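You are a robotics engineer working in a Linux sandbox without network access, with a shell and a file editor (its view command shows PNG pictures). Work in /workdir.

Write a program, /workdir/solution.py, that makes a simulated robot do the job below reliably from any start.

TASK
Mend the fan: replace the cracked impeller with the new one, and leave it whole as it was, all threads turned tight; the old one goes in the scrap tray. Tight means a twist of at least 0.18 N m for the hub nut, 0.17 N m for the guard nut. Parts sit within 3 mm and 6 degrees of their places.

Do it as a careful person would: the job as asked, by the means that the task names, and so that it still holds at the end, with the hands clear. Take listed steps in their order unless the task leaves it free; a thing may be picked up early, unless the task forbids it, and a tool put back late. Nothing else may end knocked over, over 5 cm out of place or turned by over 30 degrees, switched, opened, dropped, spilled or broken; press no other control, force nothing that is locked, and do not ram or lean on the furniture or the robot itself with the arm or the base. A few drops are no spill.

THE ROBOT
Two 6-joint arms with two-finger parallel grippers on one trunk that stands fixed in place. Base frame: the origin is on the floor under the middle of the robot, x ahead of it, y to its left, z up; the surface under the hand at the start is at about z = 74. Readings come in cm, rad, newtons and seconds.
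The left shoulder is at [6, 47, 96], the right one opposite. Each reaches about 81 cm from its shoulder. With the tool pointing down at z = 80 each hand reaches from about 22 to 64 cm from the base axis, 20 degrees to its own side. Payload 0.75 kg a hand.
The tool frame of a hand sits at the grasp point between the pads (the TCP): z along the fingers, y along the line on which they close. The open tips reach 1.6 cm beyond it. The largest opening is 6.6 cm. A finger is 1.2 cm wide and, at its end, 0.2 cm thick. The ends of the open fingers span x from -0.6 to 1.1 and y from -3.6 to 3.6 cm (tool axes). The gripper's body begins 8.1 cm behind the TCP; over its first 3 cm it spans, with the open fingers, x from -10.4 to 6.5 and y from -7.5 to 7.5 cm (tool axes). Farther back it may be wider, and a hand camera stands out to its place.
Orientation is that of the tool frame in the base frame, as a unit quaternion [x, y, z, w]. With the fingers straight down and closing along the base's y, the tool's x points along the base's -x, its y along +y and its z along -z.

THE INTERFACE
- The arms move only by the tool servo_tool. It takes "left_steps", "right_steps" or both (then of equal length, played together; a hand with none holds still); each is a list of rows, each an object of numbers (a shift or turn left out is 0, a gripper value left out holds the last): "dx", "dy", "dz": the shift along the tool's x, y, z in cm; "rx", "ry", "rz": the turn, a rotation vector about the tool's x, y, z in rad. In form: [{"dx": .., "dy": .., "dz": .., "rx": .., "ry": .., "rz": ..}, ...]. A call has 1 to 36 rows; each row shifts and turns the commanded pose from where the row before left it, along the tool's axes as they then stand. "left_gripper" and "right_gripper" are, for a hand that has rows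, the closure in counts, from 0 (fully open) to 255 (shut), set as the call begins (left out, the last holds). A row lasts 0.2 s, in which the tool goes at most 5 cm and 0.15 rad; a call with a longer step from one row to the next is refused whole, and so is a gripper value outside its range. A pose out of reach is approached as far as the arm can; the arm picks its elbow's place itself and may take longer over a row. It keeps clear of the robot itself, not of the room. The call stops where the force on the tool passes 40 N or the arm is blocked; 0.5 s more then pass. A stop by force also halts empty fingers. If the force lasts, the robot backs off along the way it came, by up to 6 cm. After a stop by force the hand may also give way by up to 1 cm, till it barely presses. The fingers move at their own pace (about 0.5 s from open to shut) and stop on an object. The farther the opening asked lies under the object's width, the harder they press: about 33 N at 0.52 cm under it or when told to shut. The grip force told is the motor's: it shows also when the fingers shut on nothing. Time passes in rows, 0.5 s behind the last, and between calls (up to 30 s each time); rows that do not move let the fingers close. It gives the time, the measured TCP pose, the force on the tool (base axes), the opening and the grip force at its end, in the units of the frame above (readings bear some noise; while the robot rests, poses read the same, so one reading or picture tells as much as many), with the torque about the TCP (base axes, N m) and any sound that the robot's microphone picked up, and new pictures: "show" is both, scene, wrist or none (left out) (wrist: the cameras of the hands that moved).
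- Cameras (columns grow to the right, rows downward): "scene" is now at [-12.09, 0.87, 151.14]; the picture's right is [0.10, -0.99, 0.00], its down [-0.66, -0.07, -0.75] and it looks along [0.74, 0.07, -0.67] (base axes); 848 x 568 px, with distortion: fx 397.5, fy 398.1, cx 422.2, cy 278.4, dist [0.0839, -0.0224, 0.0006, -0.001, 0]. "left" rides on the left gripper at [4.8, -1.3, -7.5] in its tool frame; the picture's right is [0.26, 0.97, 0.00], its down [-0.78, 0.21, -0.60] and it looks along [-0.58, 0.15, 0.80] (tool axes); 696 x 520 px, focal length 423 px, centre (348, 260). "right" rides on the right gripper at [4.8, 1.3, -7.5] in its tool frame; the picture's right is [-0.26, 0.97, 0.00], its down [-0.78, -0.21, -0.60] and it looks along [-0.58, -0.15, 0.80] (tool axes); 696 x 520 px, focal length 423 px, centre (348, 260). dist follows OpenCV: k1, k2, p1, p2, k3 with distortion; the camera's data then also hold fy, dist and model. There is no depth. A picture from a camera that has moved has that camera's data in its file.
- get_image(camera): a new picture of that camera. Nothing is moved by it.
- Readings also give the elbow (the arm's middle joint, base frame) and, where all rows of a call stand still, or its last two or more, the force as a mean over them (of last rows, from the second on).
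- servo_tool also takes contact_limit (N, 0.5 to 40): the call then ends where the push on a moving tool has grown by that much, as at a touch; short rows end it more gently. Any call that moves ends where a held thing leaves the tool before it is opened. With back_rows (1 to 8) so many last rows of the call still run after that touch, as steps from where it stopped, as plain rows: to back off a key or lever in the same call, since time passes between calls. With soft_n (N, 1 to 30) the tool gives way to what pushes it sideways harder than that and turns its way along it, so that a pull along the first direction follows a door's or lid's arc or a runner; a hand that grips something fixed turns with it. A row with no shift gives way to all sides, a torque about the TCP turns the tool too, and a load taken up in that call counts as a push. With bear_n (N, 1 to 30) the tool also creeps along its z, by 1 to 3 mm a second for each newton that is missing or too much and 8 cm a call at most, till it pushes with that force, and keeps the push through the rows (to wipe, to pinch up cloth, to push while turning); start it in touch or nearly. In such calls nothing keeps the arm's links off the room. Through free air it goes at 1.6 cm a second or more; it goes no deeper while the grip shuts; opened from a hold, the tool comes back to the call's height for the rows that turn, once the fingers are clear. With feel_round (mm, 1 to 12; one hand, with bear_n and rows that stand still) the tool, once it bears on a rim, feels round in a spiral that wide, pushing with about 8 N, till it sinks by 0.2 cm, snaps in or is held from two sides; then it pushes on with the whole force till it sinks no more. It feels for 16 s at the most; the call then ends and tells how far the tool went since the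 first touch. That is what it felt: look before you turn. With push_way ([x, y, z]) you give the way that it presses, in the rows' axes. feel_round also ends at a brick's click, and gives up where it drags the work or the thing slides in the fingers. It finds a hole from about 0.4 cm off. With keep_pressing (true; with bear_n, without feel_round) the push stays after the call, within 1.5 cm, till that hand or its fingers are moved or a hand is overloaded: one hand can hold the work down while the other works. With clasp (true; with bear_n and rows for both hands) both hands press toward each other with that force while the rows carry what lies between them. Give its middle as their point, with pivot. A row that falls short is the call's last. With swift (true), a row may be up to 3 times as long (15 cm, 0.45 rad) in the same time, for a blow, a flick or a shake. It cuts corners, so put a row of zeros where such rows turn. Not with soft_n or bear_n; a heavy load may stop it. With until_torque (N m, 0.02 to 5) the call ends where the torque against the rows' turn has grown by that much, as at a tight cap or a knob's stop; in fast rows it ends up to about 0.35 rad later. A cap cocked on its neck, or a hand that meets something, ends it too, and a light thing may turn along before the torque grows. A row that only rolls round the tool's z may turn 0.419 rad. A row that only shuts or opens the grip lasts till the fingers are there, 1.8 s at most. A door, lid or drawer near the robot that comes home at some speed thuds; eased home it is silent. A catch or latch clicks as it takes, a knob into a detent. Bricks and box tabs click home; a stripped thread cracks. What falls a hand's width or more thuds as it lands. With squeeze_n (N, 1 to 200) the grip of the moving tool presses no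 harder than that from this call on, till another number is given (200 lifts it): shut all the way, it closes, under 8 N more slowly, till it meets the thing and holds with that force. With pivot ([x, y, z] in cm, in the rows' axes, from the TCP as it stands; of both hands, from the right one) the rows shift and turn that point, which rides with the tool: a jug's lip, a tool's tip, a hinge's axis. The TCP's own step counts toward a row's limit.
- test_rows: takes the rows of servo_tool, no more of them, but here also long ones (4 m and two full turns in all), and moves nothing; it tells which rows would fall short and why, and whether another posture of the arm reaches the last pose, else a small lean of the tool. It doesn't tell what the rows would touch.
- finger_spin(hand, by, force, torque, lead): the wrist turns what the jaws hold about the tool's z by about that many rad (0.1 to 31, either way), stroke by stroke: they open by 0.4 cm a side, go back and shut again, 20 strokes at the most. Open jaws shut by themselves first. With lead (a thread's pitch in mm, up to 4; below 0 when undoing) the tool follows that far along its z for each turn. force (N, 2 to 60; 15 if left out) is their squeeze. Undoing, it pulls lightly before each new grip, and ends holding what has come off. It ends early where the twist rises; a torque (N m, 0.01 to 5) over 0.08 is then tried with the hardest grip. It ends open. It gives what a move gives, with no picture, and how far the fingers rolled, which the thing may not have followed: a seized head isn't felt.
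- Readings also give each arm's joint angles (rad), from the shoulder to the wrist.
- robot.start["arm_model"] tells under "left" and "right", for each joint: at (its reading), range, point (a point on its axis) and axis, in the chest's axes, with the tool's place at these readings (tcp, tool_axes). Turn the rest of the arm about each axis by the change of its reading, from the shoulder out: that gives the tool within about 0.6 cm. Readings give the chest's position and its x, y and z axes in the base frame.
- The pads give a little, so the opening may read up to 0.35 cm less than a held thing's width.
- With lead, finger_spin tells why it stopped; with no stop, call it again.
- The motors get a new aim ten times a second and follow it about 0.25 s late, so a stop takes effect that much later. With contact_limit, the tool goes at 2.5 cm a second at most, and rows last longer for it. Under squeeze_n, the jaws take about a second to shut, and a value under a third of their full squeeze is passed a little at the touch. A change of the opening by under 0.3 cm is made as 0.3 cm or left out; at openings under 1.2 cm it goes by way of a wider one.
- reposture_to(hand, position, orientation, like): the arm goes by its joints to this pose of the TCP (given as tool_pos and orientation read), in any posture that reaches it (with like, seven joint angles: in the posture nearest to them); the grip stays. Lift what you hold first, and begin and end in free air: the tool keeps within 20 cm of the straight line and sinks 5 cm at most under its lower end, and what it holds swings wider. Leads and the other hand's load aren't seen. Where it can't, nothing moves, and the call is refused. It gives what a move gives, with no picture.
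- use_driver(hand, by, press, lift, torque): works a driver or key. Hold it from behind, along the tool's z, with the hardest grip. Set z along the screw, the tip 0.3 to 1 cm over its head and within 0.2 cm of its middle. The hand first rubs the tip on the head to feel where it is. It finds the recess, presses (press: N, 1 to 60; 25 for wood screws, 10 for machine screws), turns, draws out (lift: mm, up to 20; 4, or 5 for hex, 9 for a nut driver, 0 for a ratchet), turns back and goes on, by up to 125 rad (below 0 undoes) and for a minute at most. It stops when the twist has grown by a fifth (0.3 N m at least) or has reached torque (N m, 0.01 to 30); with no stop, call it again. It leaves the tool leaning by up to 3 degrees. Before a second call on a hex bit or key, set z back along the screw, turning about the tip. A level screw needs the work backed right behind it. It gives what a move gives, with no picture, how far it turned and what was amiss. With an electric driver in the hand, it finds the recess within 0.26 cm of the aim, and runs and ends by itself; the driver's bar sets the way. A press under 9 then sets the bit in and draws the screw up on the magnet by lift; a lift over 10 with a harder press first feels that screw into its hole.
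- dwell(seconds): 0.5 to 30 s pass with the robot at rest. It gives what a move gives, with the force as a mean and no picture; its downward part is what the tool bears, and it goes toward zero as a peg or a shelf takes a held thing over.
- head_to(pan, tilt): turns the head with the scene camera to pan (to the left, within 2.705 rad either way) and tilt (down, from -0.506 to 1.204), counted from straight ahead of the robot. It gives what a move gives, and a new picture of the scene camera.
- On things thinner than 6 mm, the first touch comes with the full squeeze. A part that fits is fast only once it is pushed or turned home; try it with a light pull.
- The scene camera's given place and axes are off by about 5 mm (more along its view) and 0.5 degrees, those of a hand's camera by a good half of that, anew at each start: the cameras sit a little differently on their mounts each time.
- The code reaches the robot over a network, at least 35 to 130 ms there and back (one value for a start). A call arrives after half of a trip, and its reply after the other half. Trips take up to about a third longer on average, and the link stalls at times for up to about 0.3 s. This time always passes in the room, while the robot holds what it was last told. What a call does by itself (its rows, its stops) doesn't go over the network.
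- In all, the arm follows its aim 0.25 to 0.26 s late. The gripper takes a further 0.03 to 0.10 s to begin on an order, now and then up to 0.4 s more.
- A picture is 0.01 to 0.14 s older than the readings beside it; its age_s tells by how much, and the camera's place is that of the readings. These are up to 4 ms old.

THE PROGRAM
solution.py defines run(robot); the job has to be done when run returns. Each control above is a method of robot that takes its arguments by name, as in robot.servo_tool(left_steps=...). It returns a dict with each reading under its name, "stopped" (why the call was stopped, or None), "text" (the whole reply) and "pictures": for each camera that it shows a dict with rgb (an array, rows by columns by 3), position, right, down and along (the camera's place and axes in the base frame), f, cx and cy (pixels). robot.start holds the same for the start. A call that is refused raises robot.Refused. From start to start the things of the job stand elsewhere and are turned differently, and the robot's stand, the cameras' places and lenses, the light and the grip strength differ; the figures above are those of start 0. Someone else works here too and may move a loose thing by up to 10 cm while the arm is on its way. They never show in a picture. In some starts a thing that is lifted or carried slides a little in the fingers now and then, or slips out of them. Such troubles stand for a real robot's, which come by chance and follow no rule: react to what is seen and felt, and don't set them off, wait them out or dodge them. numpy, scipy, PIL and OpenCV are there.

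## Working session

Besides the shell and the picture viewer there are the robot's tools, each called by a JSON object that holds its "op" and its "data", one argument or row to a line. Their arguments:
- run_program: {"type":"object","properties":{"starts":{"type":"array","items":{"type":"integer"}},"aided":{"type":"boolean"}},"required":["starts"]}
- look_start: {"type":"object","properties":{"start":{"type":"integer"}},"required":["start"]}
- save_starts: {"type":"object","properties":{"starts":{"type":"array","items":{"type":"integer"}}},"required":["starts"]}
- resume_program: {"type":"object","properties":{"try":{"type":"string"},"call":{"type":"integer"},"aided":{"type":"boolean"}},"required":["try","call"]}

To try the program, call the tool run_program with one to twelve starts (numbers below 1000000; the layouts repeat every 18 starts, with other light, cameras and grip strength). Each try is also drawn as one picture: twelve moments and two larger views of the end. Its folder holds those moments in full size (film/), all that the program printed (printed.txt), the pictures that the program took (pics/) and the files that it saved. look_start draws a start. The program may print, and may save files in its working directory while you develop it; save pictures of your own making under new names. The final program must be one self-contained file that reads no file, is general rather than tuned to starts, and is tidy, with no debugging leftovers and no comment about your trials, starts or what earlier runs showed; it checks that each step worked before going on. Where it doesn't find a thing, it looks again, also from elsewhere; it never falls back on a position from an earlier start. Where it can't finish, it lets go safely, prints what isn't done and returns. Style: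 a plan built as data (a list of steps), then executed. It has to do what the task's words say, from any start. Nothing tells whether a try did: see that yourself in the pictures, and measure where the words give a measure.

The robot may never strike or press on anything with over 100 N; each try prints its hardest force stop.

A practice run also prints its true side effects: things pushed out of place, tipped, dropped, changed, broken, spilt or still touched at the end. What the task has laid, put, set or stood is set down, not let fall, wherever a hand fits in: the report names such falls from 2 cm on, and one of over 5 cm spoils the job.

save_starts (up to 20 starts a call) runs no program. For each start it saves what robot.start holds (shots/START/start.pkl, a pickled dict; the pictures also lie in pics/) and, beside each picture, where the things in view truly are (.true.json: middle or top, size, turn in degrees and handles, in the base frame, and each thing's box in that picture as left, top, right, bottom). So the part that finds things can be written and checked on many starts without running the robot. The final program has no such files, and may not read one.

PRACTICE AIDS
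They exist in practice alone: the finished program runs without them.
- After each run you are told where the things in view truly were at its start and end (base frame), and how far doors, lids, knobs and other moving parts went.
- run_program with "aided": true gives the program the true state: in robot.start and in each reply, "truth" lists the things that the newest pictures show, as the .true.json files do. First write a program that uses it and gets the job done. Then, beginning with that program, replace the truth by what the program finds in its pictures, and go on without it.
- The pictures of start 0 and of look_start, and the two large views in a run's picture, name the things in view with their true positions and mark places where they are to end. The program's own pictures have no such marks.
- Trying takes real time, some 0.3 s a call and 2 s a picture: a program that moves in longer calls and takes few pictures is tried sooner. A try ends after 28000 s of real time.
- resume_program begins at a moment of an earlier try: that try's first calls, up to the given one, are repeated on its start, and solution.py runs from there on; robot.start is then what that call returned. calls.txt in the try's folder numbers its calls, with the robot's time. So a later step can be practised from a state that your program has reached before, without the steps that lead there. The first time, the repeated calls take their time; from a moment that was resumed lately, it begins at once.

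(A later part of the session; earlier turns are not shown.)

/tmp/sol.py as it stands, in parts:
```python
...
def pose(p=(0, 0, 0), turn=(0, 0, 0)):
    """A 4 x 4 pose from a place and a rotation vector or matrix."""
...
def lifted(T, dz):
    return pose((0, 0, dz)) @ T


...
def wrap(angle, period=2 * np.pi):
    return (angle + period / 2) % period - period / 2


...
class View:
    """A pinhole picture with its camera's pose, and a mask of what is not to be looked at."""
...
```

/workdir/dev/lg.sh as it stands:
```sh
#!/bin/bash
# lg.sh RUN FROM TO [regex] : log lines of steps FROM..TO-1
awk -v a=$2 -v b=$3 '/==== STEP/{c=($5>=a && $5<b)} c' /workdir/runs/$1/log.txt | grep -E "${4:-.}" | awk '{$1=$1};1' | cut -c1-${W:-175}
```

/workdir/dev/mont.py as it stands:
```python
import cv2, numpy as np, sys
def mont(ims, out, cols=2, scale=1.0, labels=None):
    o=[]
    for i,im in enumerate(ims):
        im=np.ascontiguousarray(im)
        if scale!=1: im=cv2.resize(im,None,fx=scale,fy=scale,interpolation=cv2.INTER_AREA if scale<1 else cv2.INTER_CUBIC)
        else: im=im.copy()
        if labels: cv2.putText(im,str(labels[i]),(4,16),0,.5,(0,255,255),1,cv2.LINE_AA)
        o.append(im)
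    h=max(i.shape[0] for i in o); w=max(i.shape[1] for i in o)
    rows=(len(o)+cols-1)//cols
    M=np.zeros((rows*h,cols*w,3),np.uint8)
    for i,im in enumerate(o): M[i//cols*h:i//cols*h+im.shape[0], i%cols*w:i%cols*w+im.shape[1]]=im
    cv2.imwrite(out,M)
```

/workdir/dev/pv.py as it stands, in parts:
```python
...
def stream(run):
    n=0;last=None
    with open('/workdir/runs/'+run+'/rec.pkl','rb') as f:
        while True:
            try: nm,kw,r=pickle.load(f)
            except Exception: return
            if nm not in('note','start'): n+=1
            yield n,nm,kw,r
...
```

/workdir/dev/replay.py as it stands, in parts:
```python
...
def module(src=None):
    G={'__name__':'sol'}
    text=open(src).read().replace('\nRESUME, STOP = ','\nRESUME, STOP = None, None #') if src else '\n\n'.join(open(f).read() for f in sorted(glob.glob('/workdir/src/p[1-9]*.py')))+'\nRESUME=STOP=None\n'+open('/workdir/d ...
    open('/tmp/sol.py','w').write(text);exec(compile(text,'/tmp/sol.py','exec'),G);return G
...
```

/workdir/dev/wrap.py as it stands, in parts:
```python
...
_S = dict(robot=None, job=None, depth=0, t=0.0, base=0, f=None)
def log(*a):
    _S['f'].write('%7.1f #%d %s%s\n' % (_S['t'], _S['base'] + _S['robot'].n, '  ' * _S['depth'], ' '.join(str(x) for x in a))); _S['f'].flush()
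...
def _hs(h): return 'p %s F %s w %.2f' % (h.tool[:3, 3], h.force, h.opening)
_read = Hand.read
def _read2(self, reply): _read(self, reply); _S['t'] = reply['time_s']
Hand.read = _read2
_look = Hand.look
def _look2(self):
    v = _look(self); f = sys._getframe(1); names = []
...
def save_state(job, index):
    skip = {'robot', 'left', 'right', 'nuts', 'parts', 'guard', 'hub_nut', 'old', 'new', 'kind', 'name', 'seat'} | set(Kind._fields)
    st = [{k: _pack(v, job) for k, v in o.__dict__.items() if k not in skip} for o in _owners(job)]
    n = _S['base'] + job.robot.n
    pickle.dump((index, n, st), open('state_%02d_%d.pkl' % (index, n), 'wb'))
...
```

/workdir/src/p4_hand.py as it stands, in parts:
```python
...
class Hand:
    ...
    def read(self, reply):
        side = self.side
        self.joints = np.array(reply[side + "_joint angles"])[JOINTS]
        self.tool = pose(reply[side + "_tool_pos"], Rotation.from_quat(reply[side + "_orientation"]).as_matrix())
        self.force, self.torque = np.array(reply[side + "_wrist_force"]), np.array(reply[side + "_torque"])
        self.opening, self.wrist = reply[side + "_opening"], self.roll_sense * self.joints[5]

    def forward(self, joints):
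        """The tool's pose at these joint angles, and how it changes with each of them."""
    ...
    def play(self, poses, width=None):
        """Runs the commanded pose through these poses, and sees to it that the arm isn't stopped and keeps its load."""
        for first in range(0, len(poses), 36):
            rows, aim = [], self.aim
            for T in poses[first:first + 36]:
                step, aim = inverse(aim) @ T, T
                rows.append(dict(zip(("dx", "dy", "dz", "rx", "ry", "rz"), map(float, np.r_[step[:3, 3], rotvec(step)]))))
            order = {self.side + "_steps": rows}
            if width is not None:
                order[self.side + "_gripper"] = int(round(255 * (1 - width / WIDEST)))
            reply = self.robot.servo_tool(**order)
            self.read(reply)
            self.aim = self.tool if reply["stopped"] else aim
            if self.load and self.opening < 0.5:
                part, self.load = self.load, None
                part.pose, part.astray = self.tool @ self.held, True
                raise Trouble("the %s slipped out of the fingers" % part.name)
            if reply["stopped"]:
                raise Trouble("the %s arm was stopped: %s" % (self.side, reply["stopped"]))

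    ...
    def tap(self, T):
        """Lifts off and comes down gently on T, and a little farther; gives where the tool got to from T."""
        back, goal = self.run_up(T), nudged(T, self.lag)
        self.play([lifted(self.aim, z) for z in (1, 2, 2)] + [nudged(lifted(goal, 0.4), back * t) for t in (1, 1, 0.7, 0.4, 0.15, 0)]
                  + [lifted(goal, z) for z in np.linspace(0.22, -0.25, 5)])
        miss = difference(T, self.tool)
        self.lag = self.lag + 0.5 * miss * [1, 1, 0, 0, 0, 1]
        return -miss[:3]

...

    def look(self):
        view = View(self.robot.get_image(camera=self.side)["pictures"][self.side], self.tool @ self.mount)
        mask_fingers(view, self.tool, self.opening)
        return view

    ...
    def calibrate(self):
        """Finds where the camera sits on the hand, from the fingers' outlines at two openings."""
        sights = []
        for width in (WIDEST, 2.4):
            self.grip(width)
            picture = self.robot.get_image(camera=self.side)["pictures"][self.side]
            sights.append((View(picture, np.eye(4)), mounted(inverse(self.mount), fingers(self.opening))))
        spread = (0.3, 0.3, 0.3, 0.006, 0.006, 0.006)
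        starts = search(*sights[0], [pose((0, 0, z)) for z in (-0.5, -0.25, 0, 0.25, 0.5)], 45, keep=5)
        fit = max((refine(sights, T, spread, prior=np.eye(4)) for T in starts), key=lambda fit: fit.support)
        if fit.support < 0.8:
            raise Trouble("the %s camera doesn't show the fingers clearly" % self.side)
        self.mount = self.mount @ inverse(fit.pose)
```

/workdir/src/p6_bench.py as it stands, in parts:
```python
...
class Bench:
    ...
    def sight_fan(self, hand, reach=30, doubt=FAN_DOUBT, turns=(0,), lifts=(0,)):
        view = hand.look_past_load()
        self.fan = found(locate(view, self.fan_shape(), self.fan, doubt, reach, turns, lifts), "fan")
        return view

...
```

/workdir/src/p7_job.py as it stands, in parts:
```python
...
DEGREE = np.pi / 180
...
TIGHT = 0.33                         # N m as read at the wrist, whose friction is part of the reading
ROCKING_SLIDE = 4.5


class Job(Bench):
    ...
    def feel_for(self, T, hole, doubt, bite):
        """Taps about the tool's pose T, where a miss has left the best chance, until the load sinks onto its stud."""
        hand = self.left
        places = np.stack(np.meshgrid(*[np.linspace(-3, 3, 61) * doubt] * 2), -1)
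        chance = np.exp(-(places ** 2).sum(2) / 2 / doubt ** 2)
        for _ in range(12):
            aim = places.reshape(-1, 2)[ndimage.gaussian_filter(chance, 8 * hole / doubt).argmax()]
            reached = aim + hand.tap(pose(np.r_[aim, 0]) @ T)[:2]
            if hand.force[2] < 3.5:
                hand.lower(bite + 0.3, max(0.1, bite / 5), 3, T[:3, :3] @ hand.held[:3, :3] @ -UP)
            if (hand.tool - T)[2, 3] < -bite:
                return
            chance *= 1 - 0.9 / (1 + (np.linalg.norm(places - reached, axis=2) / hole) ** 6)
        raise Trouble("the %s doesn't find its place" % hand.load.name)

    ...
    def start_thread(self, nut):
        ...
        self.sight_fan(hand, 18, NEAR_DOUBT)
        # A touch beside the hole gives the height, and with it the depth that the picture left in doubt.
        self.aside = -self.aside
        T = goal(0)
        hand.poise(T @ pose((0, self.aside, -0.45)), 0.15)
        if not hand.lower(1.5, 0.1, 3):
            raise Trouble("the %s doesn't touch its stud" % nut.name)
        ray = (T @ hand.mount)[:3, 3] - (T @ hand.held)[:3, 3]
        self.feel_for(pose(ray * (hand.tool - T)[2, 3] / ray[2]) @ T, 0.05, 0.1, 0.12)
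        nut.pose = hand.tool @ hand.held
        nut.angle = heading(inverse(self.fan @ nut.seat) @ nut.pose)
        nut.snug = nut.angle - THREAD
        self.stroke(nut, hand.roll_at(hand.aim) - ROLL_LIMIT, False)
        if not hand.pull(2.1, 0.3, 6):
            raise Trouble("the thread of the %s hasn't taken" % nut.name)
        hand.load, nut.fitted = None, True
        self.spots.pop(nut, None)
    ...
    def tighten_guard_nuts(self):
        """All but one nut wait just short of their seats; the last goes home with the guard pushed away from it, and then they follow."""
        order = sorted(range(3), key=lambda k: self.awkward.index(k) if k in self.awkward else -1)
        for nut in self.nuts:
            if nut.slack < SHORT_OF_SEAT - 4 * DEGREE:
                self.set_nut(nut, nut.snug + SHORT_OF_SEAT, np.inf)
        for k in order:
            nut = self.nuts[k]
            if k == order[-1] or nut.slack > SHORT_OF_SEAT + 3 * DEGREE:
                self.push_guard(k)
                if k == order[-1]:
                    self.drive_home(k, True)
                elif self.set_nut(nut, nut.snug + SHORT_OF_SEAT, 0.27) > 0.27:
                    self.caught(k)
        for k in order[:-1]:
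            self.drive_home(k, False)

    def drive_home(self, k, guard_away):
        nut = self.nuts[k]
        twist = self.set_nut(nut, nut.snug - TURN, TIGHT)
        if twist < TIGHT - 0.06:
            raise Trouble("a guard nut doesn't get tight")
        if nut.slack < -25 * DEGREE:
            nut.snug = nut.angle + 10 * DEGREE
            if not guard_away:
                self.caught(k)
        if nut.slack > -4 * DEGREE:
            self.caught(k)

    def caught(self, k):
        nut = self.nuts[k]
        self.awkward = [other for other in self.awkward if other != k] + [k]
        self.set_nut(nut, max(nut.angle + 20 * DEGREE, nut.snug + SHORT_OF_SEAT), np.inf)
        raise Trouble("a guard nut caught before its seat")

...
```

```bash
cd /workdir && python3 - <<'E'
p='src/p7_job.py';s=open(p).read()
s=s.replace("for _ in range(12):\n            aim =","for _ in range(20):\n            aim =")
s=s.replace("        self.feel_for(pose(ray * (hand.tool - T)[2, 3] / ray[2]) @ T, 0.05, 0.1, 0.12)","        self.feel_for(pose(ray * (hand.tool - T)[2, 3] / ray[2]) @ T @ (np.eye(4) if on_post else HUB_NUT_LEAD), 0.06, 0.11, 0.12)")
s=s.replace("ROCKING_SLIDE = 4.5\n","ROCKING_SLIDE = 4.5\nHUB_NUT_LEAD = pose((-0.11, 0, 0))\n")
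old=s[s.index("        if nut.slack < -25 * DEGREE:"):s.index("    def caught(self, k):")]
new="""        late, early = nut.slack < -25 * DEGREE, nut.slack > -4 * DEGREE
        if late:
            nut.snug = nut.angle + 10 * DEGREE
        if late and not guard_away or early and self.awkward.count(k) < 3:
            self.caught(k)

"""
s=s.replace(old,new)
s=s.replace("        self.awkward = [other for other in self.awkward if other != k] + [k]\n","        self.awkward.append(k)\n")
s=s.replace("order = sorted(range(3), key=lambda k: self.awkward.index(k) if k in self.awkward else -1)","order = list(dict.fromkeys(self.awkward[::-1] + [2, 1, 0]))[::-1]")
open(p,'w').write(s)
p='src/p6_bench.py';s=open(p).read()
s=s.replace('doubt, reach, turns, lifts), "fan")','doubt, reach, turns, lifts), "fan", 0.42)')
open(p,'w').write(s)
p='src/p4_hand.py';s=open(p).read()
s=s.replace("self.lag = self.lag + 0.5 * miss * [1, 1, 0, 0, 0, 1]","self.lag = self.lag + 0.3 * miss * [1, 1, 0, 0, 0, 1]")
s=s.replace("""        view = View(self.robot.get_image(camera=self.side)["pictures"][self.side], self.tool @ self.mount)
""","""        view = View(self.picture(), self.tool @ self.mount)
""")
s=s.replace("""    def look(self):
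""","""    def picture(self):
        if self.latest is None:
            self.latest = self.robot.get_image(camera=self.side)["pictures"][self.side]
        return self.latest

    def look(self):
""")
s=s.replace("""            picture = self.robot.get_image(camera=self.side)["pictures"][self.side]
            sights.append((View(picture, np.eye(4))""","""            sights.append((View(self.picture(), np.eye(4))""")
s=s.replace("""        self.opening, self.wrist = reply[side + "_opening"], self.roll_sense * self.joints[5]
""","""        self.opening, self.wrist = reply[side + "_opening"], self.roll_sense * self.joints[5]
        self.latest = None                                   # the picture taken since
""")
s=s.replace("if self.load and self.opening < 0.5:","if self.load and (self.opening < 0.5 or \"left the tool\" in (reply[\"stopped\"] or \"\")):")
open(p,'w').write(s)
p='dev/wrap.py';s=open(p).read()
s=s.replace("skip = {'robot',","skip = {'latest', 'robot',")
s=s.replace("""def _read2(self, reply): _read(self, reply); _S['t'] = reply['time_s']""","""def _read2(self, reply):
    _read(self, reply); _S['t'] = reply['time_s']; extra = reply.get('text', '').split('head pan')[-1].split('\\n', 1)[1:]
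    if _S['job'] and (reply.get('stopped') or extra): log('REPLY', reply.get('stopped'), extra, _hs(self))""")
open(p,'w').write(s)
E
./mk2.sh
```

```text
(no output)
```

{"op": "run_program", "data": {
  "starts": [20,21,22,23,24,25,26,27,29,30,31,32],
  "aided": true
}}

```text
start 20: the program ran to its end; ended at 1192 s after 720 calls; force stops 0; side effects: none; picture: runs/053_start20/film.png
truly, at the start (base frame, cm): fan frame middle [43.2, 6.6, 79.7], turned -107.0 degrees; new impeller middle [53.1, 45.7, 76.0], turned 138.0 degrees; fan guard middle [44.2, 6.3, 86.3], turned -107.0 degrees; hub nut middle [43.2, 6.6, 85.0], turned -107.0 degrees; guard nut middle [52.7, 3.7, 85.7], turned -107.0 degrees; guard nut middle [41.0, 16.3, 85.7], turned -107.0 degrees; guard nut middle [36.0, -0.1, 85.7], turned -107.0 degrees; cracked impeller middle [43.2, 6.6, 81.8], turned -107.0 degrees; fan scrap top [36.4, -22.1, 74.4], turned -86.0 degrees; scrap tray middle [36.4, -22.1, 75.7], turned -86.0 degrees
truly, at the end (base frame, cm): fan frame middle [34.3, 9.4, 79.7], turned -109.0 degrees; new impeller middle [34.3, 9.5, 81.8], turned 87.0 degrees; fan guard middle [36.9, 36.9, 76.1], turned -71.0 degrees; hub nut middle [31.4, 60.9, 75.1], turned 85.0 degrees; guard nut middle [52.8, 25.4, 75.1], turned 23.0 degrees; guard nut middle [57.3, 33.1, 75.1], turned 32.0 degrees; guard nut middle [40.5, 54.2, 75.1], turned 78.0 degrees; cracked impeller middle [36.5, -21.7, 76.4], turned -138.0 degrees; fan scrap top [36.4, -22.1, 74.4], turned -86.0 degrees; scrap tray middle [36.4, -22.1, 75.7], turned -86.0 degrees
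trouble: the hub nut doesn't show where it should be
trouble: the hub nut is nowhere to be seen
trouble: the hub nut is nowhere to be seen
trouble: the hub nut is nowhere to be seen
trouble: the hub nut is nowhere to be seen
not done: screw on the hub nut; tighten the hub nut; fit the guard; screw on guard nut 1; screw on guard nut 2; screw on guard nut 3; tighten the guard nuts; put the fan back in its place; take the hands clear
t 1192 calls 720 cpu 34

start 21: the program ran to its end; ended at 1898 s after 1298 calls; force stops 0; side effects: none; picture: runs/053_start21/film.png
truly, at the start (base frame, cm): fan frame middle [40.3, 10.6, 79.7], turned -91.0 degrees; new impeller middle [42.1, 39.6, 76.0], turned -129.0 degrees; fan guard middle [41.4, 10.6, 86.3], turned -91.0 degrees; hub nut middle [40.3, 10.6, 85.0], turned -91.0 degrees; guard nut middle [50.2, 10.5, 85.7], turned -91.0 degrees; guard nut middle [35.5, 19.3, 85.7], turned -91.0 degrees; guard nut middle [35.2, 2.1, 85.7], turned -91.0 degrees; cracked impeller middle [40.3, 10.6, 81.8], turned -91.0 degrees; fan scrap top [38.5, -18.6, 74.4], turned -73.0 degrees; scrap tray middle [38.5, -18.6, 75.7], turned -73.0 degrees
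truly, at the end (base frame, cm): fan frame middle [39.8, 10.7, 79.7], turned -92.0 degrees; new impeller middle [39.7, 10.7, 81.8], turned -171.0 degrees; fan guard middle [40.8, 10.7, 86.3], turned -92.0 degrees; guard nut middle [49.7, 10.4, 85.7], turned 14.0 degrees; guard nut middle [35.1, 19.5, 85.7], turned -17.0 degrees; guard nut middle [34.5, 2.4, 85.7], turned -20.0 degrees; cracked impeller middle [38.6, -18.6, 76.4], turned -119.0 degrees; fan scrap top [38.5, -18.6, 74.4], turned -73.0 degrees; scrap tray middle [38.5, -18.6, 75.7], turned -73.0 degrees
trouble: a guard nut caught before its seat
done: the fan is mended
t 1898 calls 1298 cpu 62

start 22: the program ran to its end; ended at 2108 s after 1425 calls; force stops 0; side effects: none; picture: runs/053_start22/film.png
truly, at the start (base frame, cm): fan frame middle [42.0, 5.8, 79.7], turned -72.0 degrees; new impeller middle [41.7, 37.0, 76.0], turned -171.0 degrees; fan guard middle [43.0, 6.1, 86.3], turned -72.0 degrees; hub nut middle [42.0, 5.8, 85.0], turned -72.0 degrees; guard nut middle [51.4, 8.9, 85.7], turned -72.0 degrees; guard nut middle [34.6, 12.4, 85.7], turned -72.0 degrees; guard nut middle [40.0, -3.9, 85.7], turned -72.0 degrees; cracked impeller middle [42.0, 5.8, 81.8], turned -72.0 degrees; fan scrap top [37.2, -24.1, 74.4], turned -91.0 degrees; scrap tray middle [37.2, -24.1, 75.7], turned -91.0 degrees
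truly, at the end (base frame, cm): fan frame middle [42.5, 5.8, 79.7], turned -71.0 degrees; new impeller middle [42.5, 5.7, 81.8], turned 146.0 degrees; fan guard middle [43.6, 6.1, 86.3], turned -71.0 degrees; hub nut middle [42.5, 5.8, 85.0], turned 21.0 degrees; guard nut middle [51.9, 9.0, 85.7], turned 37.0 degrees; guard nut middle [35.1, 12.3, 85.7], turned 4.0 degrees; guard nut middle [40.6, -3.9, 85.7], turned 1.0 degrees; cracked impeller middle [37.5, -24.2, 76.4], turned -106.0 degrees; fan scrap top [37.2, -24.1, 74.4], turned -91.0 degrees; scrap tray middle [37.2, -24.1, 75.7], turned -91.0 degrees
trouble: the new impeller doesn't show where it should be
trouble: the new impeller slipped out of the fingers
trouble: the guard nut doesn't find its place
trouble: a guard nut caught before its seat
done: the fan is mended
t 2108 calls 1425 cpu 74

start 23: the program ran to its end; ended at 872 s after 529 calls; force stops 0; side effects: none; picture: runs/053_start23/film.png
truly, at the start (base frame, cm): fan frame middle [45.9, 16.4, 79.7], turned -116.0 degrees; new impeller middle [47.8, 45.2, 76.0], turned -92.0 degrees; fan guard middle [46.9, 15.9, 86.3], turned -116.0 degrees; hub nut middle [45.9, 16.4, 85.0], turned -116.0 degrees; guard nut middle [54.8, 12.0, 85.7], turned -116.0 degrees; guard nut middle [45.3, 26.3, 85.7], turned -116.0 degrees; guard nut middle [37.7, 10.9, 85.7], turned -116.0 degrees; cracked impeller middle [45.9, 16.4, 81.8], turned -116.0 degrees; fan scrap top [40.0, -12.1, 74.4], turned -97.0 degrees; scrap tray middle [40.0, -12.1, 75.7], turned -97.0 degrees
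truly, at the end (base frame, cm): fan frame middle [34.6, 14.6, 79.7], turned -113.0 degrees; new impeller middle [47.8, 45.2, 76.0], turned -92.0 degrees; fan guard middle [41.1, 24.4, 81.1], turned -68.0 degrees; hub nut middle [34.6, 14.6, 85.0], turned -112.0 degrees; guard nut middle [37.5, 37.5, 75.1], turned 24.0 degrees; guard nut middle [60.3, 35.2, 75.1], turned 25.0 degrees; guard nut middle [56.3, 59.7, 75.1], turned 74.0 degrees; cracked impeller middle [34.6, 14.7, 81.8], turned -112.0 degrees; fan scrap top [40.0, -12.1, 74.4], turned -97.0 degrees; scrap tray middle [40.0, -12.1, 75.7], turned -97.0 degrees
trouble: the guard slipped out of the fingers
trouble: the guard is nowhere to be seen
trouble: the guard is nowhere to be seen
trouble: the guard is nowhere to be seen
trouble: the guard is nowhere to be seen
not done: take off the guard; take off the hub nut; put the cracked impeller in the scrap tray; fit the new impeller; screw on the hub nut; tighten the hub nut; fit the guard; screw on guard nut 1; screw on guard nut 2; screw on guard nut 3; tighten the guard nuts; put the fan back in its place; take the hands clear
t 872 calls 529 cpu 21

start 24: the program ran to its end; ended at 1979 s after 1274 calls; force stops 0; side effects: none; picture: runs/053_start24/film.png
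truly, at the start (base frame, cm): fan frame middle [46.7, 9.0, 79.7], turned -123.0 degrees; new impeller middle [41.2, 35.9, 76.0], turned -107.0 degrees; fan guard middle [47.6, 8.4, 86.3], turned -123.0 degrees; hub nut middle [46.7, 9.0, 85.0], turned -123.0 degrees; guard nut middle [55.0, 3.6, 85.7], turned -123.0 degrees; guard nut middle [47.2, 18.9, 85.7], turned -123.0 degrees; guard nut middle [37.9, 4.5, 85.7], turned -123.0 degrees; cracked impeller middle [46.7, 9.0, 81.8], turned -123.0 degrees; fan scrap top [44.4, -24.6, 74.4], turned -83.0 degrees; scrap tray middle [44.4, -24.6, 75.7], turned -83.0 degrees
truly, at the end (base frame, cm): fan frame middle [45.9, 8.6, 79.7], turned -119.0 degrees; new impeller middle [45.9, 8.6, 81.8], turned -139.0 degrees; fan guard middle [46.8, 8.1, 86.3], turned -119.0 degrees; hub nut middle [45.9, 8.6, 85.0], turned -23.0 degrees; guard nut middle [54.6, 3.8, 85.7], turned -25.0 degrees; guard nut middle [45.6, 18.5, 85.7], turned -28.0 degrees; guard nut middle [37.4, 3.4, 85.7], turned -41.0 degrees; cracked impeller middle [44.4, -24.0, 76.4], turned -155.0 degrees; fan scrap top [44.4, -24.6, 74.4], turned -83.0 degrees; scrap tray middle [44.4, -24.6, 75.7], turned -83.0 degrees
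trouble: the fingers don't get to the middle of the cracked impeller
trouble: a guard nut caught before its seat
done: the fan is mended
t 1979 calls 1274 cpu 64

start 25: the program ran to its end; ended at 2514 s after 1588 calls; force stops 0; side effects: none; picture: runs/053_start25/film.png
truly, at the start (base frame, cm): fan frame middle [41.9, 10.3, 79.7], turned -114.0 degrees; new impeller middle [50.1, 44.4, 76.0], turned -118.0 degrees; fan guard middle [42.9, 9.8, 86.3], turned -114.0 degrees; hub nut middle [41.9, 10.3, 85.0], turned -114.0 degrees; guard nut middle [51.0, 6.3, 85.7], turned -114.0 degrees; guard nut middle [40.8, 20.1, 85.7], turned -114.0 degrees; guard nut middle [33.9, 4.4, 85.7], turned -114.0 degrees; cracked impeller middle [41.9, 10.3, 81.8], turned -114.0 degrees; fan scrap top [39.0, -17.6, 74.4], turned -77.0 degrees; scrap tray middle [39.0, -17.6, 75.7], turned -77.0 degrees
truly, at the end (base frame, cm): fan frame middle [41.7, 10.3, 79.7], turned -111.0 degrees; new impeller middle [41.7, 10.3, 81.8], turned -165.0 degrees; fan guard middle [42.7, 9.9, 86.3], turned -112.0 degrees; guard nut middle [50.9, 6.7, 85.7], turned -14.0 degrees; guard nut middle [40.3, 20.1, 85.7], turned -24.0 degrees; guard nut middle [34.0, 4.1, 85.7], turned -35.0 degrees; cracked impeller middle [39.3, -17.0, 76.4], turned -137.0 degrees; fan scrap top [39.0, -17.6, 74.4], turned -77.0 degrees; scrap tray middle [39.0, -17.6, 75.7], turned -77.0 degrees
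trouble: the guard nut doesn't find its place
trouble: a guard nut caught before its seat
trouble: a guard nut caught before its seat
trouble: a guard nut caught before its seat
trouble: the fan doesn't show where it should be
done: the fan is mended
t 2514 calls 1588 cpu 78

start 26: the program ran to its end; ended at 1124 s after 735 calls; force stops 0; side effects: none; picture: runs/053_start26/film.png
truly, at the start (base frame, cm): fan frame middle [43.3, 16.9, 79.7], turned -136.0 degrees; new impeller middle [48.2, 54.4, 76.0], turned 114.0 degrees; fan guard middle [44.0, 16.1, 86.3], turned -136.0 degrees; hub nut middle [43.3, 16.9, 85.0], turned -136.0 degrees; guard nut middle [50.2, 9.8, 85.7], turned -136.0 degrees; guard nut middle [46.0, 26.4, 85.7], turned -136.0 degrees; guard nut middle [33.7, 14.4, 85.7], turned -136.0 degrees; cracked impeller middle [43.3, 16.9, 81.8], turned -136.0 degrees; fan scrap top [37.3, -16.5, 74.4], turned -103.0 degrees; scrap tray middle [37.3, -16.5, 75.7], turned -103.0 degrees; leaflet middle [71.2, 18.3, 87.3], turned -91.0 degrees
truly, at the end (base frame, cm): fan frame middle [35.0, 11.8, 79.7], turned -133.0 degrees; new impeller middle [34.9, 11.7, 81.8], turned 54.0 degrees; fan guard middle [47.9, 33.2, 76.1], turned -102.0 degrees; hub nut middle [46.5, 64.6, 75.1], turned 60.0 degrees; guard nut middle [35.7, 64.3, 75.1], turned 51.0 degrees; guard nut middle [60.3, 47.2, 75.1], turned 14.0 degrees; guard nut middle [35.0, 47.3, 75.1], turned 37.0 degrees; cracked impeller middle [36.3, -16.5, 76.4], turned -137.0 degrees; fan scrap top [37.1, -16.5, 74.4], turned -103.0 degrees; scrap tray middle [37.1, -16.5, 75.7], turned -103.0 degrees
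trouble: the cracked impeller doesn't get down into the tray
trouble: the hub nut doesn't show where it should be
trouble: the hub nut is nowhere to be seen
trouble: the hub nut is nowhere to be seen
trouble: the hub nut is nowhere to be seen
trouble: the hub nut is nowhere to be seen
not done: screw on the hub nut; tighten the hub nut; fit the guard; screw on guard nut 1; screw on guard nut 2; screw on guard nut 3; tighten the guard nuts; put the fan back in its place; take the hands clear
t 1124 calls 735 cpu 35

start 27: the program ran to its end; ended at 765 s after 518 calls; force stops 0; side effects: fan impeller old is still touched; picture: runs/053_start27/film.png
truly, at the start (base frame, cm): fan frame middle [39.2, 12.1, 79.7], turned -62.0 degrees; new impeller middle [36.5, 38.3, 76.0], turned 103.0 degrees; fan guard middle [40.2, 12.6, 86.3], turned -62.0 degrees; hub nut middle [39.2, 12.1, 85.0], turned -62.0 degrees; guard nut middle [48.0, 16.8, 85.7], turned -62.0 degrees; guard nut middle [30.8, 17.3, 85.7], turned -62.0 degrees; guard nut middle [38.9, 2.2, 85.7], turned -62.0 degrees; cracked impeller middle [39.2, 12.1, 81.8], turned -62.0 degrees; fan scrap top [42.1, -22.1, 74.4], turned -121.0 degrees; scrap tray middle [42.1, -22.1, 75.7], turned -121.0 degrees; leaflet middle [68.0, 16.1, 87.3], turned -91.0 degrees
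truly, at the end (base frame, cm): fan frame middle [34.7, 10.6, 79.7], turned -58.0 degrees; new impeller middle [36.5, 38.3, 76.0], turned 103.0 degrees; fan guard middle [53.8, 49.7, 76.1], turned -7.0 degrees; hub nut middle [30.9, 58.5, 75.1], turned 128.0 degrees; guard nut middle [48.9, 28.1, 75.1], turned 64.0 degrees; guard nut middle [37.6, 56.9, 75.1], turned 122.0 degrees; guard nut middle [33.9, 49.9, 75.1], turned 112.0 degrees; cracked impeller middle [29.2, -37.1, 104.1], turned -151.0 degrees; fan scrap top [42.1, -22.1, 74.4], turned -121.0 degrees; scrap tray middle [42.1, -22.1, 75.7], turned -121.0 degrees
trouble: the scrap tray doesn't show where it should be
trouble: the scrap tray doesn't show where it should be
trouble: the scrap tray doesn't show where it should be
trouble: the scrap tray doesn't show where it should be
trouble: the scrap tray doesn't show where it should be
not done: put the cracked impeller in the scrap tray; fit the new impeller; screw on the hub nut; tighten the hub nut; fit the guard; screw on guard nut 1; screw on guard nut 2; screw on guard nut 3; tighten the guard nuts; put the fan back in its place; take the hands clear
t 765 calls 518 cpu 25

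start 29: the program ran to its end; ended at 1220 s after 752 calls; force stops 0; side effects: none; picture: runs/053_start29/film.png
truly, at the start (base frame, cm): fan frame middle [38.8, 5.1, 79.7], turned -152.0 degrees; new impeller middle [34.7, 42.7, 76.0], turned -58.0 degrees; fan guard middle [39.3, 4.1, 86.3], turned -152.0 degrees; hub nut middle [38.8, 5.1, 85.0], turned -152.0 degrees; guard nut middle [43.5, -3.7, 85.7], turned -152.0 degrees; guard nut middle [44.0, 13.5, 85.7], turned -152.0 degrees; guard nut middle [28.9, 5.3, 85.7], turned -152.0 degrees; cracked impeller middle [38.8, 5.0, 81.8], turned -152.0 degrees; fan scrap top [39.6, -25.7, 74.4], turned -117.0 degrees; scrap tray middle [39.6, -25.7, 75.7], turned -117.0 degrees
truly, at the end (base frame, cm): fan frame middle [32.6, 10.5, 79.7], turned -153.0 degrees; new impeller middle [32.5, 10.5, 81.8], turned -103.0 degrees; fan guard middle [53.6, 23.2, 76.1], turned -128.0 degrees; hub nut middle [39.1, 53.1, 75.2], turned 11.0 degrees; guard nut middle [48.5, 42.3, 75.1], turned 0.0 degrees; guard nut middle [58.0, 42.2, 75.1], turned -11.0 degrees; guard nut middle [47.4, 50.9, 75.1], turned 22.0 degrees; cracked impeller middle [40.3, -26.1, 76.4], turned 174.0 degrees; fan scrap top [39.6, -25.7, 74.4], turned -117.0 degrees; scrap tray middle [39.6, -25.7, 75.7], turned -117.0 degrees
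trouble: the hub nut slipped out of the fingers
trouble: the hub nut is nowhere to be seen
trouble: the hub nut is nowhere to be seen
trouble: the hub nut is nowhere to be seen
trouble: the hub nut is nowhere to be seen
not done: screw on the hub nut; tighten the hub nut; fit the guard; screw on guard nut 1; screw on guard nut 2; screw on guard nut 3; tighten the guard nuts; put the fan back in its place; take the hands clear
t 1220 calls 752 cpu 37

start 30: the program ran to its end; ended at 2052 s after 1372 calls; force stops 0; side effects: none; picture: runs/053_start30/film.png
truly, at the start (base frame, cm): fan frame middle [37.2, 10.9, 79.7], turned -111.0 degrees; new impeller middle [34.3, 43.9, 76.0], turned -84.0 degrees; fan guard middle [38.2, 10.6, 86.3], turned -111.0 degrees; hub nut middle [37.2, 10.9, 85.0], turned -111.0 degrees; guard nut middle [46.4, 7.4, 85.7], turned -111.0 degrees; guard nut middle [35.6, 20.7, 85.7], turned -111.0 degrees; guard nut middle [29.5, 4.7, 85.7], turned -111.0 degrees; cracked impeller middle [37.2, 10.9, 81.8], turned -111.0 degrees; fan scrap top [43.5, -17.1, 74.4], turned -87.0 degrees; scrap tray middle [43.5, -17.1, 75.7], turned -87.0 degrees; leaflet middle [65.5, 24.4, 87.3], turned -84.0 degrees
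truly, at the end (base frame, cm): fan frame middle [37.1, 10.7, 79.7], turned -106.0 degrees; new impeller middle [37.1, 10.7, 81.8], turned -128.0 degrees; fan guard middle [38.1, 10.4, 86.3], turned -106.0 degrees; hub nut middle [37.1, 10.7, 85.0], turned -14.0 degrees; guard nut middle [46.6, 8.0, 85.7], turned -53.0 degrees; guard nut middle [34.7, 20.3, 85.7], turned -20.0 degrees; guard nut middle [30.0, 3.8, 85.7], turned -31.0 degrees; cracked impeller middle [43.4, -16.9, 76.4], turned -137.0 degrees; fan scrap top [43.5, -17.1, 74.4], turned -87.0 degrees; scrap tray middle [43.5, -17.1, 75.7], turned -87.0 degrees
trouble: a guard nut caught before its seat
trouble: a guard nut caught before its seat
done: the fan is mended
t 2052 calls 1372 cpu 67

start 31: the program ran to its end; ended at 2071 s after 1268 calls; force stops 0; side effects: none; picture: runs/053_start31/film.png
truly, at the start (base frame, cm): fan frame middle [43.5, 16.4, 79.7], turned -126.0 degrees; new impeller middle [52.3, 42.8, 76.0], turned -81.0 degrees; fan guard middle [44.3, 15.7, 86.3], turned -126.0 degrees; hub nut middle [43.5, 16.4, 85.0], turned -126.0 degrees; guard nut middle [51.5, 10.5, 85.7], turned -126.0 degrees; guard nut middle [44.5, 26.2, 85.7], turned -126.0 degrees; guard nut middle [34.4, 12.4, 85.7], turned -126.0 degrees; cracked impeller middle [43.5, 16.4, 81.8], turned -126.0 degrees; fan scrap top [46.4, -18.1, 74.4], turned -81.0 degrees; scrap tray middle [46.4, -18.1, 75.7], turned -81.0 degrees
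truly, at the end (base frame, cm): fan frame middle [33.9, 11.9, 79.7], turned -130.0 degrees; new impeller middle [33.9, 11.8, 81.8], turned -121.0 degrees; fan guard middle [34.9, 10.9, 86.2], turned -120.0 degrees; hub nut middle [33.9, 11.9, 85.0], turned -38.0 degrees; guard nut middle [41.4, 5.5, 85.8], turned 174.0 degrees; guard nut middle [35.6, 21.6, 85.8], turned 172.0 degrees; guard nut middle [39.0, 34.9, 75.1], turned -7.0 degrees; cracked impeller middle [45.5, -17.8, 76.4], turned -159.0 degrees; fan scrap top [46.4, -18.1, 74.4], turned -81.0 degrees; scrap tray middle [46.4, -18.1, 75.7], turned -81.0 degrees
trouble: the new impeller doesn't show where it should be
trouble: the new impeller doesn't show where it should be
trouble: the new impeller doesn't show where it should be
trouble: the new impeller doesn't show where it should be
trouble: the fan doesn't show where it should be
trouble: the thread of the guard nut hasn't taken
trouble: the guard nut doesn't find its place
trouble: the fan doesn't show where it should be
trouble: the guard nut doesn't find its place
trouble: the thread of the guard nut hasn't taken
not done: screw on guard nut 3; tighten the guard nuts; put the fan back in its place; take the hands clear
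t 2071 calls 1268 cpu 63

start 32: the program ran to its end; ended at 814 s after 494 calls; force stops 0; side effects: none; picture: runs/053_start32/film.png
truly, at the start (base frame, cm): fan frame middle [41.7, 9.4, 79.7], turned -87.0 degrees; new impeller middle [39.5, 38.4, 76.0], turned -8.0 degrees; fan guard middle [42.7, 9.5, 86.3], turned -87.0 degrees; hub nut middle [41.7, 9.4, 85.0], turned -87.0 degrees; guard nut middle [51.6, 10.0, 85.7], turned -87.0 degrees; guard nut middle [36.3, 17.7, 85.7], turned -87.0 degrees; guard nut middle [37.2, 0.6, 85.7], turned -87.0 degrees; cracked impeller middle [41.7, 9.4, 81.8], turned -87.0 degrees; fan scrap top [41.8, -25.2, 74.4], turned -64.0 degrees; scrap tray middle [41.8, -25.2, 75.7], turned -64.0 degrees
truly, at the end (base frame, cm): fan frame middle [35.1, 8.7, 79.7], turned -85.0 degrees; new impeller middle [39.5, 38.4, 76.0], turned -8.0 degrees; fan guard middle [36.2, 8.7, 86.3], turned -85.0 degrees; hub nut middle [35.1, 8.7, 85.0], turned -85.0 degrees; guard nut middle [52.1, 24.8, 75.1], turned 41.0 degrees; guard nut middle [54.7, 32.9, 75.1], turned 62.0 degrees; guard nut middle [37.9, 52.3, 75.1], turned 13.0 degrees; cracked impeller middle [35.1, 8.7, 81.8], turned -85.0 degrees; fan scrap top [41.8, -25.2, 74.4], turned -64.0 degrees; scrap tray middle [41.8, -25.2, 75.7], turned -64.0 degrees
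trouble: the guard nut slipped out of the fingers
trouble: the guard nut is nowhere to be seen
trouble: the guard nut is nowhere to be seen
trouble: the guard nut is nowhere to be seen
trouble: the guard nut is nowhere to be seen
not done: take off guard nut 3; take off the guard; take off the hub nut; put the cracked impeller in the scrap tray; fit the new impeller; screw on the hub nut; tighten the hub nut; fit the guard; screw on guard nut 1; screw on guard nut 2; screw on guard nut 3; tighten the guard nuts; put the fan back in its place; take the hands clear
t 814 calls 494 cpu 22
```

```bash
cd /workdir
for s in 22 23 29 32; do echo "-- $s"; grep -B4 -m1 'REPLY' runs/053_start$s/log.txt | awk '{$1=$1};1' | cut -c1-220; done; grep -h REPLY runs/053*/log.txt | wc -l; python3 - <<'E'
import sys; sys.path.insert(0,'/workdir/dev')
from mont import *
import cv2,glob
ims=[]
for s in (23,29,32,31):
    f=sorted(glob.glob(f'/workdir/runs/053_start{s}/film/*'));print(len(f),f[-3:])
E
```

```text
-- 22
932.4 #649 lift L new impeller 3.00 1.00 15
935.9 #652 pull L 3.00 1.00 15 [-0.04 -0.03 1. ] = False p [45.12 40.76 80.96] F [ 0.1 -0.1 -2.7] w 4.28
935.9 #653 sight_load L = sup 0.89 n155 held [-0.12 -0.01 4.74]@1 tilt 2.0 w 4.28
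935.9 #653 = True
937.3 #654 REPLY stopped in row 4 (left hand): the held thing left the tool; the commanded pose is now the measured one ['stopped in row 4 (left hand): the held thing left the tool; the commanded pose is now the measured
-- 23
604.5 #411 park guard
604.5 #411 fetch L guard None
604.5 #411 parking_spot guard
604.5 #411 = [36.88 63.37 74.04]@0
607.3 #412 REPLY stopped in row 8 (left hand): the held thing left the tool; the commanded pose is now the measured one ['stopped in row 8 (left hand): the held thing left the tool; the commanded pose is now the measured
-- 29
946.8 #631 lift L hub nut 3.00 1.00 15
950.4 #634 pull L 3.00 1.00 15 [-0.01 0.02 1. ] = False p [38.95 56.45 79.01] F [ 0.5 -0.8 -2.1] w 2.81
950.4 #635 sight_load L = sup 0.86 n28 held [-0.14 -0. 2.88]@-111 tilt 2.0 w 2.81
950.4 #635 = True
952.7 #636 REPLY stopped in row 8 (left hand): the held thing left the tool; the commanded pose is now the measured one ['heard: thud\nstopped in row 8 (left hand): the held thing left the tool; the commanded pose is now
-- 32
543.2 #375 park guard nut2
543.2 #375 fetch L guard nut2 -2.80
543.2 #375 parking_spot guard nut2
543.2 #375 = [39.54 53.47 73.71]@0
548.0 #376 REPLY stopped in row 20 (left hand): the held thing left the tool; the commanded pose is now the measured one ['heard: thud\nstopped in row 20 (left hand): the held thing left the tool; the commanded pose is n
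4
12 ['/workdir/runs/053_start23/film/09_745s.png', '/workdir/runs/053_start23/film/10_810s.png', '/workdir/runs/053_start23/film/11_872s.png']
12 ['/workdir/runs/053_start29/film/09_1087s.png', '/workdir/runs/053_start29/film/10_1158s.png', '/workdir/runs/053_start29/film/11_1220s.png']
12 ['/workdir/runs/053_start32/film/09_690s.png', '/workdir/runs/053_start32/film/10_752s.png', '/workdir/runs/053_start32/film/11_814s.png']
12 ['/workdir/runs/053_start31/film/09_1458s.png', '/workdir/runs/053_start31/film/10_1891s.png', '/workdir/runs/053_start31/film/11_2071s.png']
```

```bash
cd /workdir && python3 - <<'E'
import sys; sys.path.insert(0,'/workdir/dev')
from pv import *
for run,n0 in (('053_start22',654),('053_start23',412),('053_start29',636),('053_start32',376)):
    for n,nm,kw,r in stream(run):
        if nm=='servo_tool' and n in(n0-2,n0):
            rows=kw['left_steps'];print(run,n,r['time_s'],r['left_tool_pos'],r['left_opening'],len(rows))
            if n==n0: print('   ',' '.join('%.1f/%.2f'%(np.linalg.norm([x['dx'],x['dy'],x['dz']]),np.linalg.norm([x['rx'],x['ry'],x['rz']])) for x in rows))
        if n>n0: break
E
for s in 22 23 29 32; do grep -A25 -m1 'REPLY' runs/053_start$s/log.txt | grep -E 'sight_fan|seek|sight ' | head -2 | cut -c1-100;  done; python3 - <<'E'
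import sys; sys.path.insert(0,'/workdir/dev')
from pv import *
ims=[];labs=[]
for run,n0 in (('053_start22',654),('053_start23',412),('053_start29',636),('053_start32',376)):
    for n,nm,kw,r in stream(run):
        if n>n0 and 'scene' in (r.get('pictures') or {}):
            ims.append(cv2.imdecode(r['pictures']['scene']['rgb'],1)[130:470,130:640,::-1]);labs.append('%s #%d'%(run,n));break
mont(ims,'/workdir/v/a.png',2,1.5,labs)
E
```

```text
053_start22 652 935.9 [45.12, 40.76, 80.96] 4.28 3
053_start22 654 937.3 [45.45, 40.71, 91.11] 0.0 14
    2.8/0.00 2.8/0.00 2.8/0.00 2.8/0.00 3.4/0.08 3.4/0.08 3.4/0.08 3.4/0.08 3.4/0.08 3.4/0.08 3.4/0.08 3.4/0.08 3.4/0.08 3.4/0.08
053_start23 410 604.5 [34.38, 14.51, 90.85] 3.91 1
053_start23 412 607.3 [35.51, 32.27, 95.54] 0.0 20
    1.8/0.00 1.8/0.00 3.3/0.09 3.3/0.09 3.3/0.09 3.3/0.09 3.3/0.09 3.3/0.09 3.3/0.09 3.3/0.09 3.3/0.09 3.3/0.09 3.3/0.09 3.3/0.09 3.3/0.09 3.3/0.09 3.3/0.09 3.4/0.00 3.4/0.00 3.4/0.00
053_start29 634 950.4 [38.95, 56.45, 79.01] 2.81 3
053_start29 636 952.7 [37.96, 46.16, 93.63] 0.0 19
    3.5/0.00 3.5/0.00 3.5/0.00 3.5/0.00 3.3/0.09 3.3/0.09 3.3/0.09 3.3/0.09 3.3/0.09 3.3/0.09 3.3/0.09 3.3/0.09 3.3/0.09 3.3/0.09 3.3/0.09 3.3/0.09 3.3/0.09 3.3/0.09 0.8/0.00
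053_start32 374 543.2 [30.74, -0.37, 89.53] 2.32 1
053_start32 376 548.0 [39.78, 53.18, 83.26] 0.0 20
    2.6/0.00 3.4/0.08 3.4/0.08 3.4/0.08 3.4/0.08 3.4/0.08 3.4/0.08 3.4/0.08 3.4/0.08 3.4/0.08 3.4/0.08 3.4/0.08 3.4/0.08 3.4/0.08 3.4/0.08 3.4/0.08 3.4/0.08 3.5/0.00 3.5/0.00 3.5/0.00
  944.8 #658     sight_fan  L 72 turns=(-0.08,0,0.08) lifts=(-1,0,1) = sup 0.89 n167 [35.52  9.19 73
  950.1 #660   sight_fan  L 60 turns=(-0.05,0,0.05) = sup 0.90 n196 [34.92  9.18 73.67]@23 tilt 3.4 
  611.3 #416     sight_fan  L 72 turns=(-0.08,0,0.08) lifts=(-1,0,1) = sup 0.89 n206 [35.72 14.46 73
  611.3 #416       seek  . guard 
  959.9 #639     sight_fan  L 72 turns=(-0.08,0,0.08) lifts=(-1,0,1) = sup 0.82 n224 [31.31 10.06 74
  959.9 #639       seek  . hub nut 
  557.8 #381     sight_fan  L 72 turns=(-0.08,0,0.08) lifts=(-1,0,1) = sup 0.71 n357 [35.37  7.6  73
  557.8 #381       seek  . guard nut 
```

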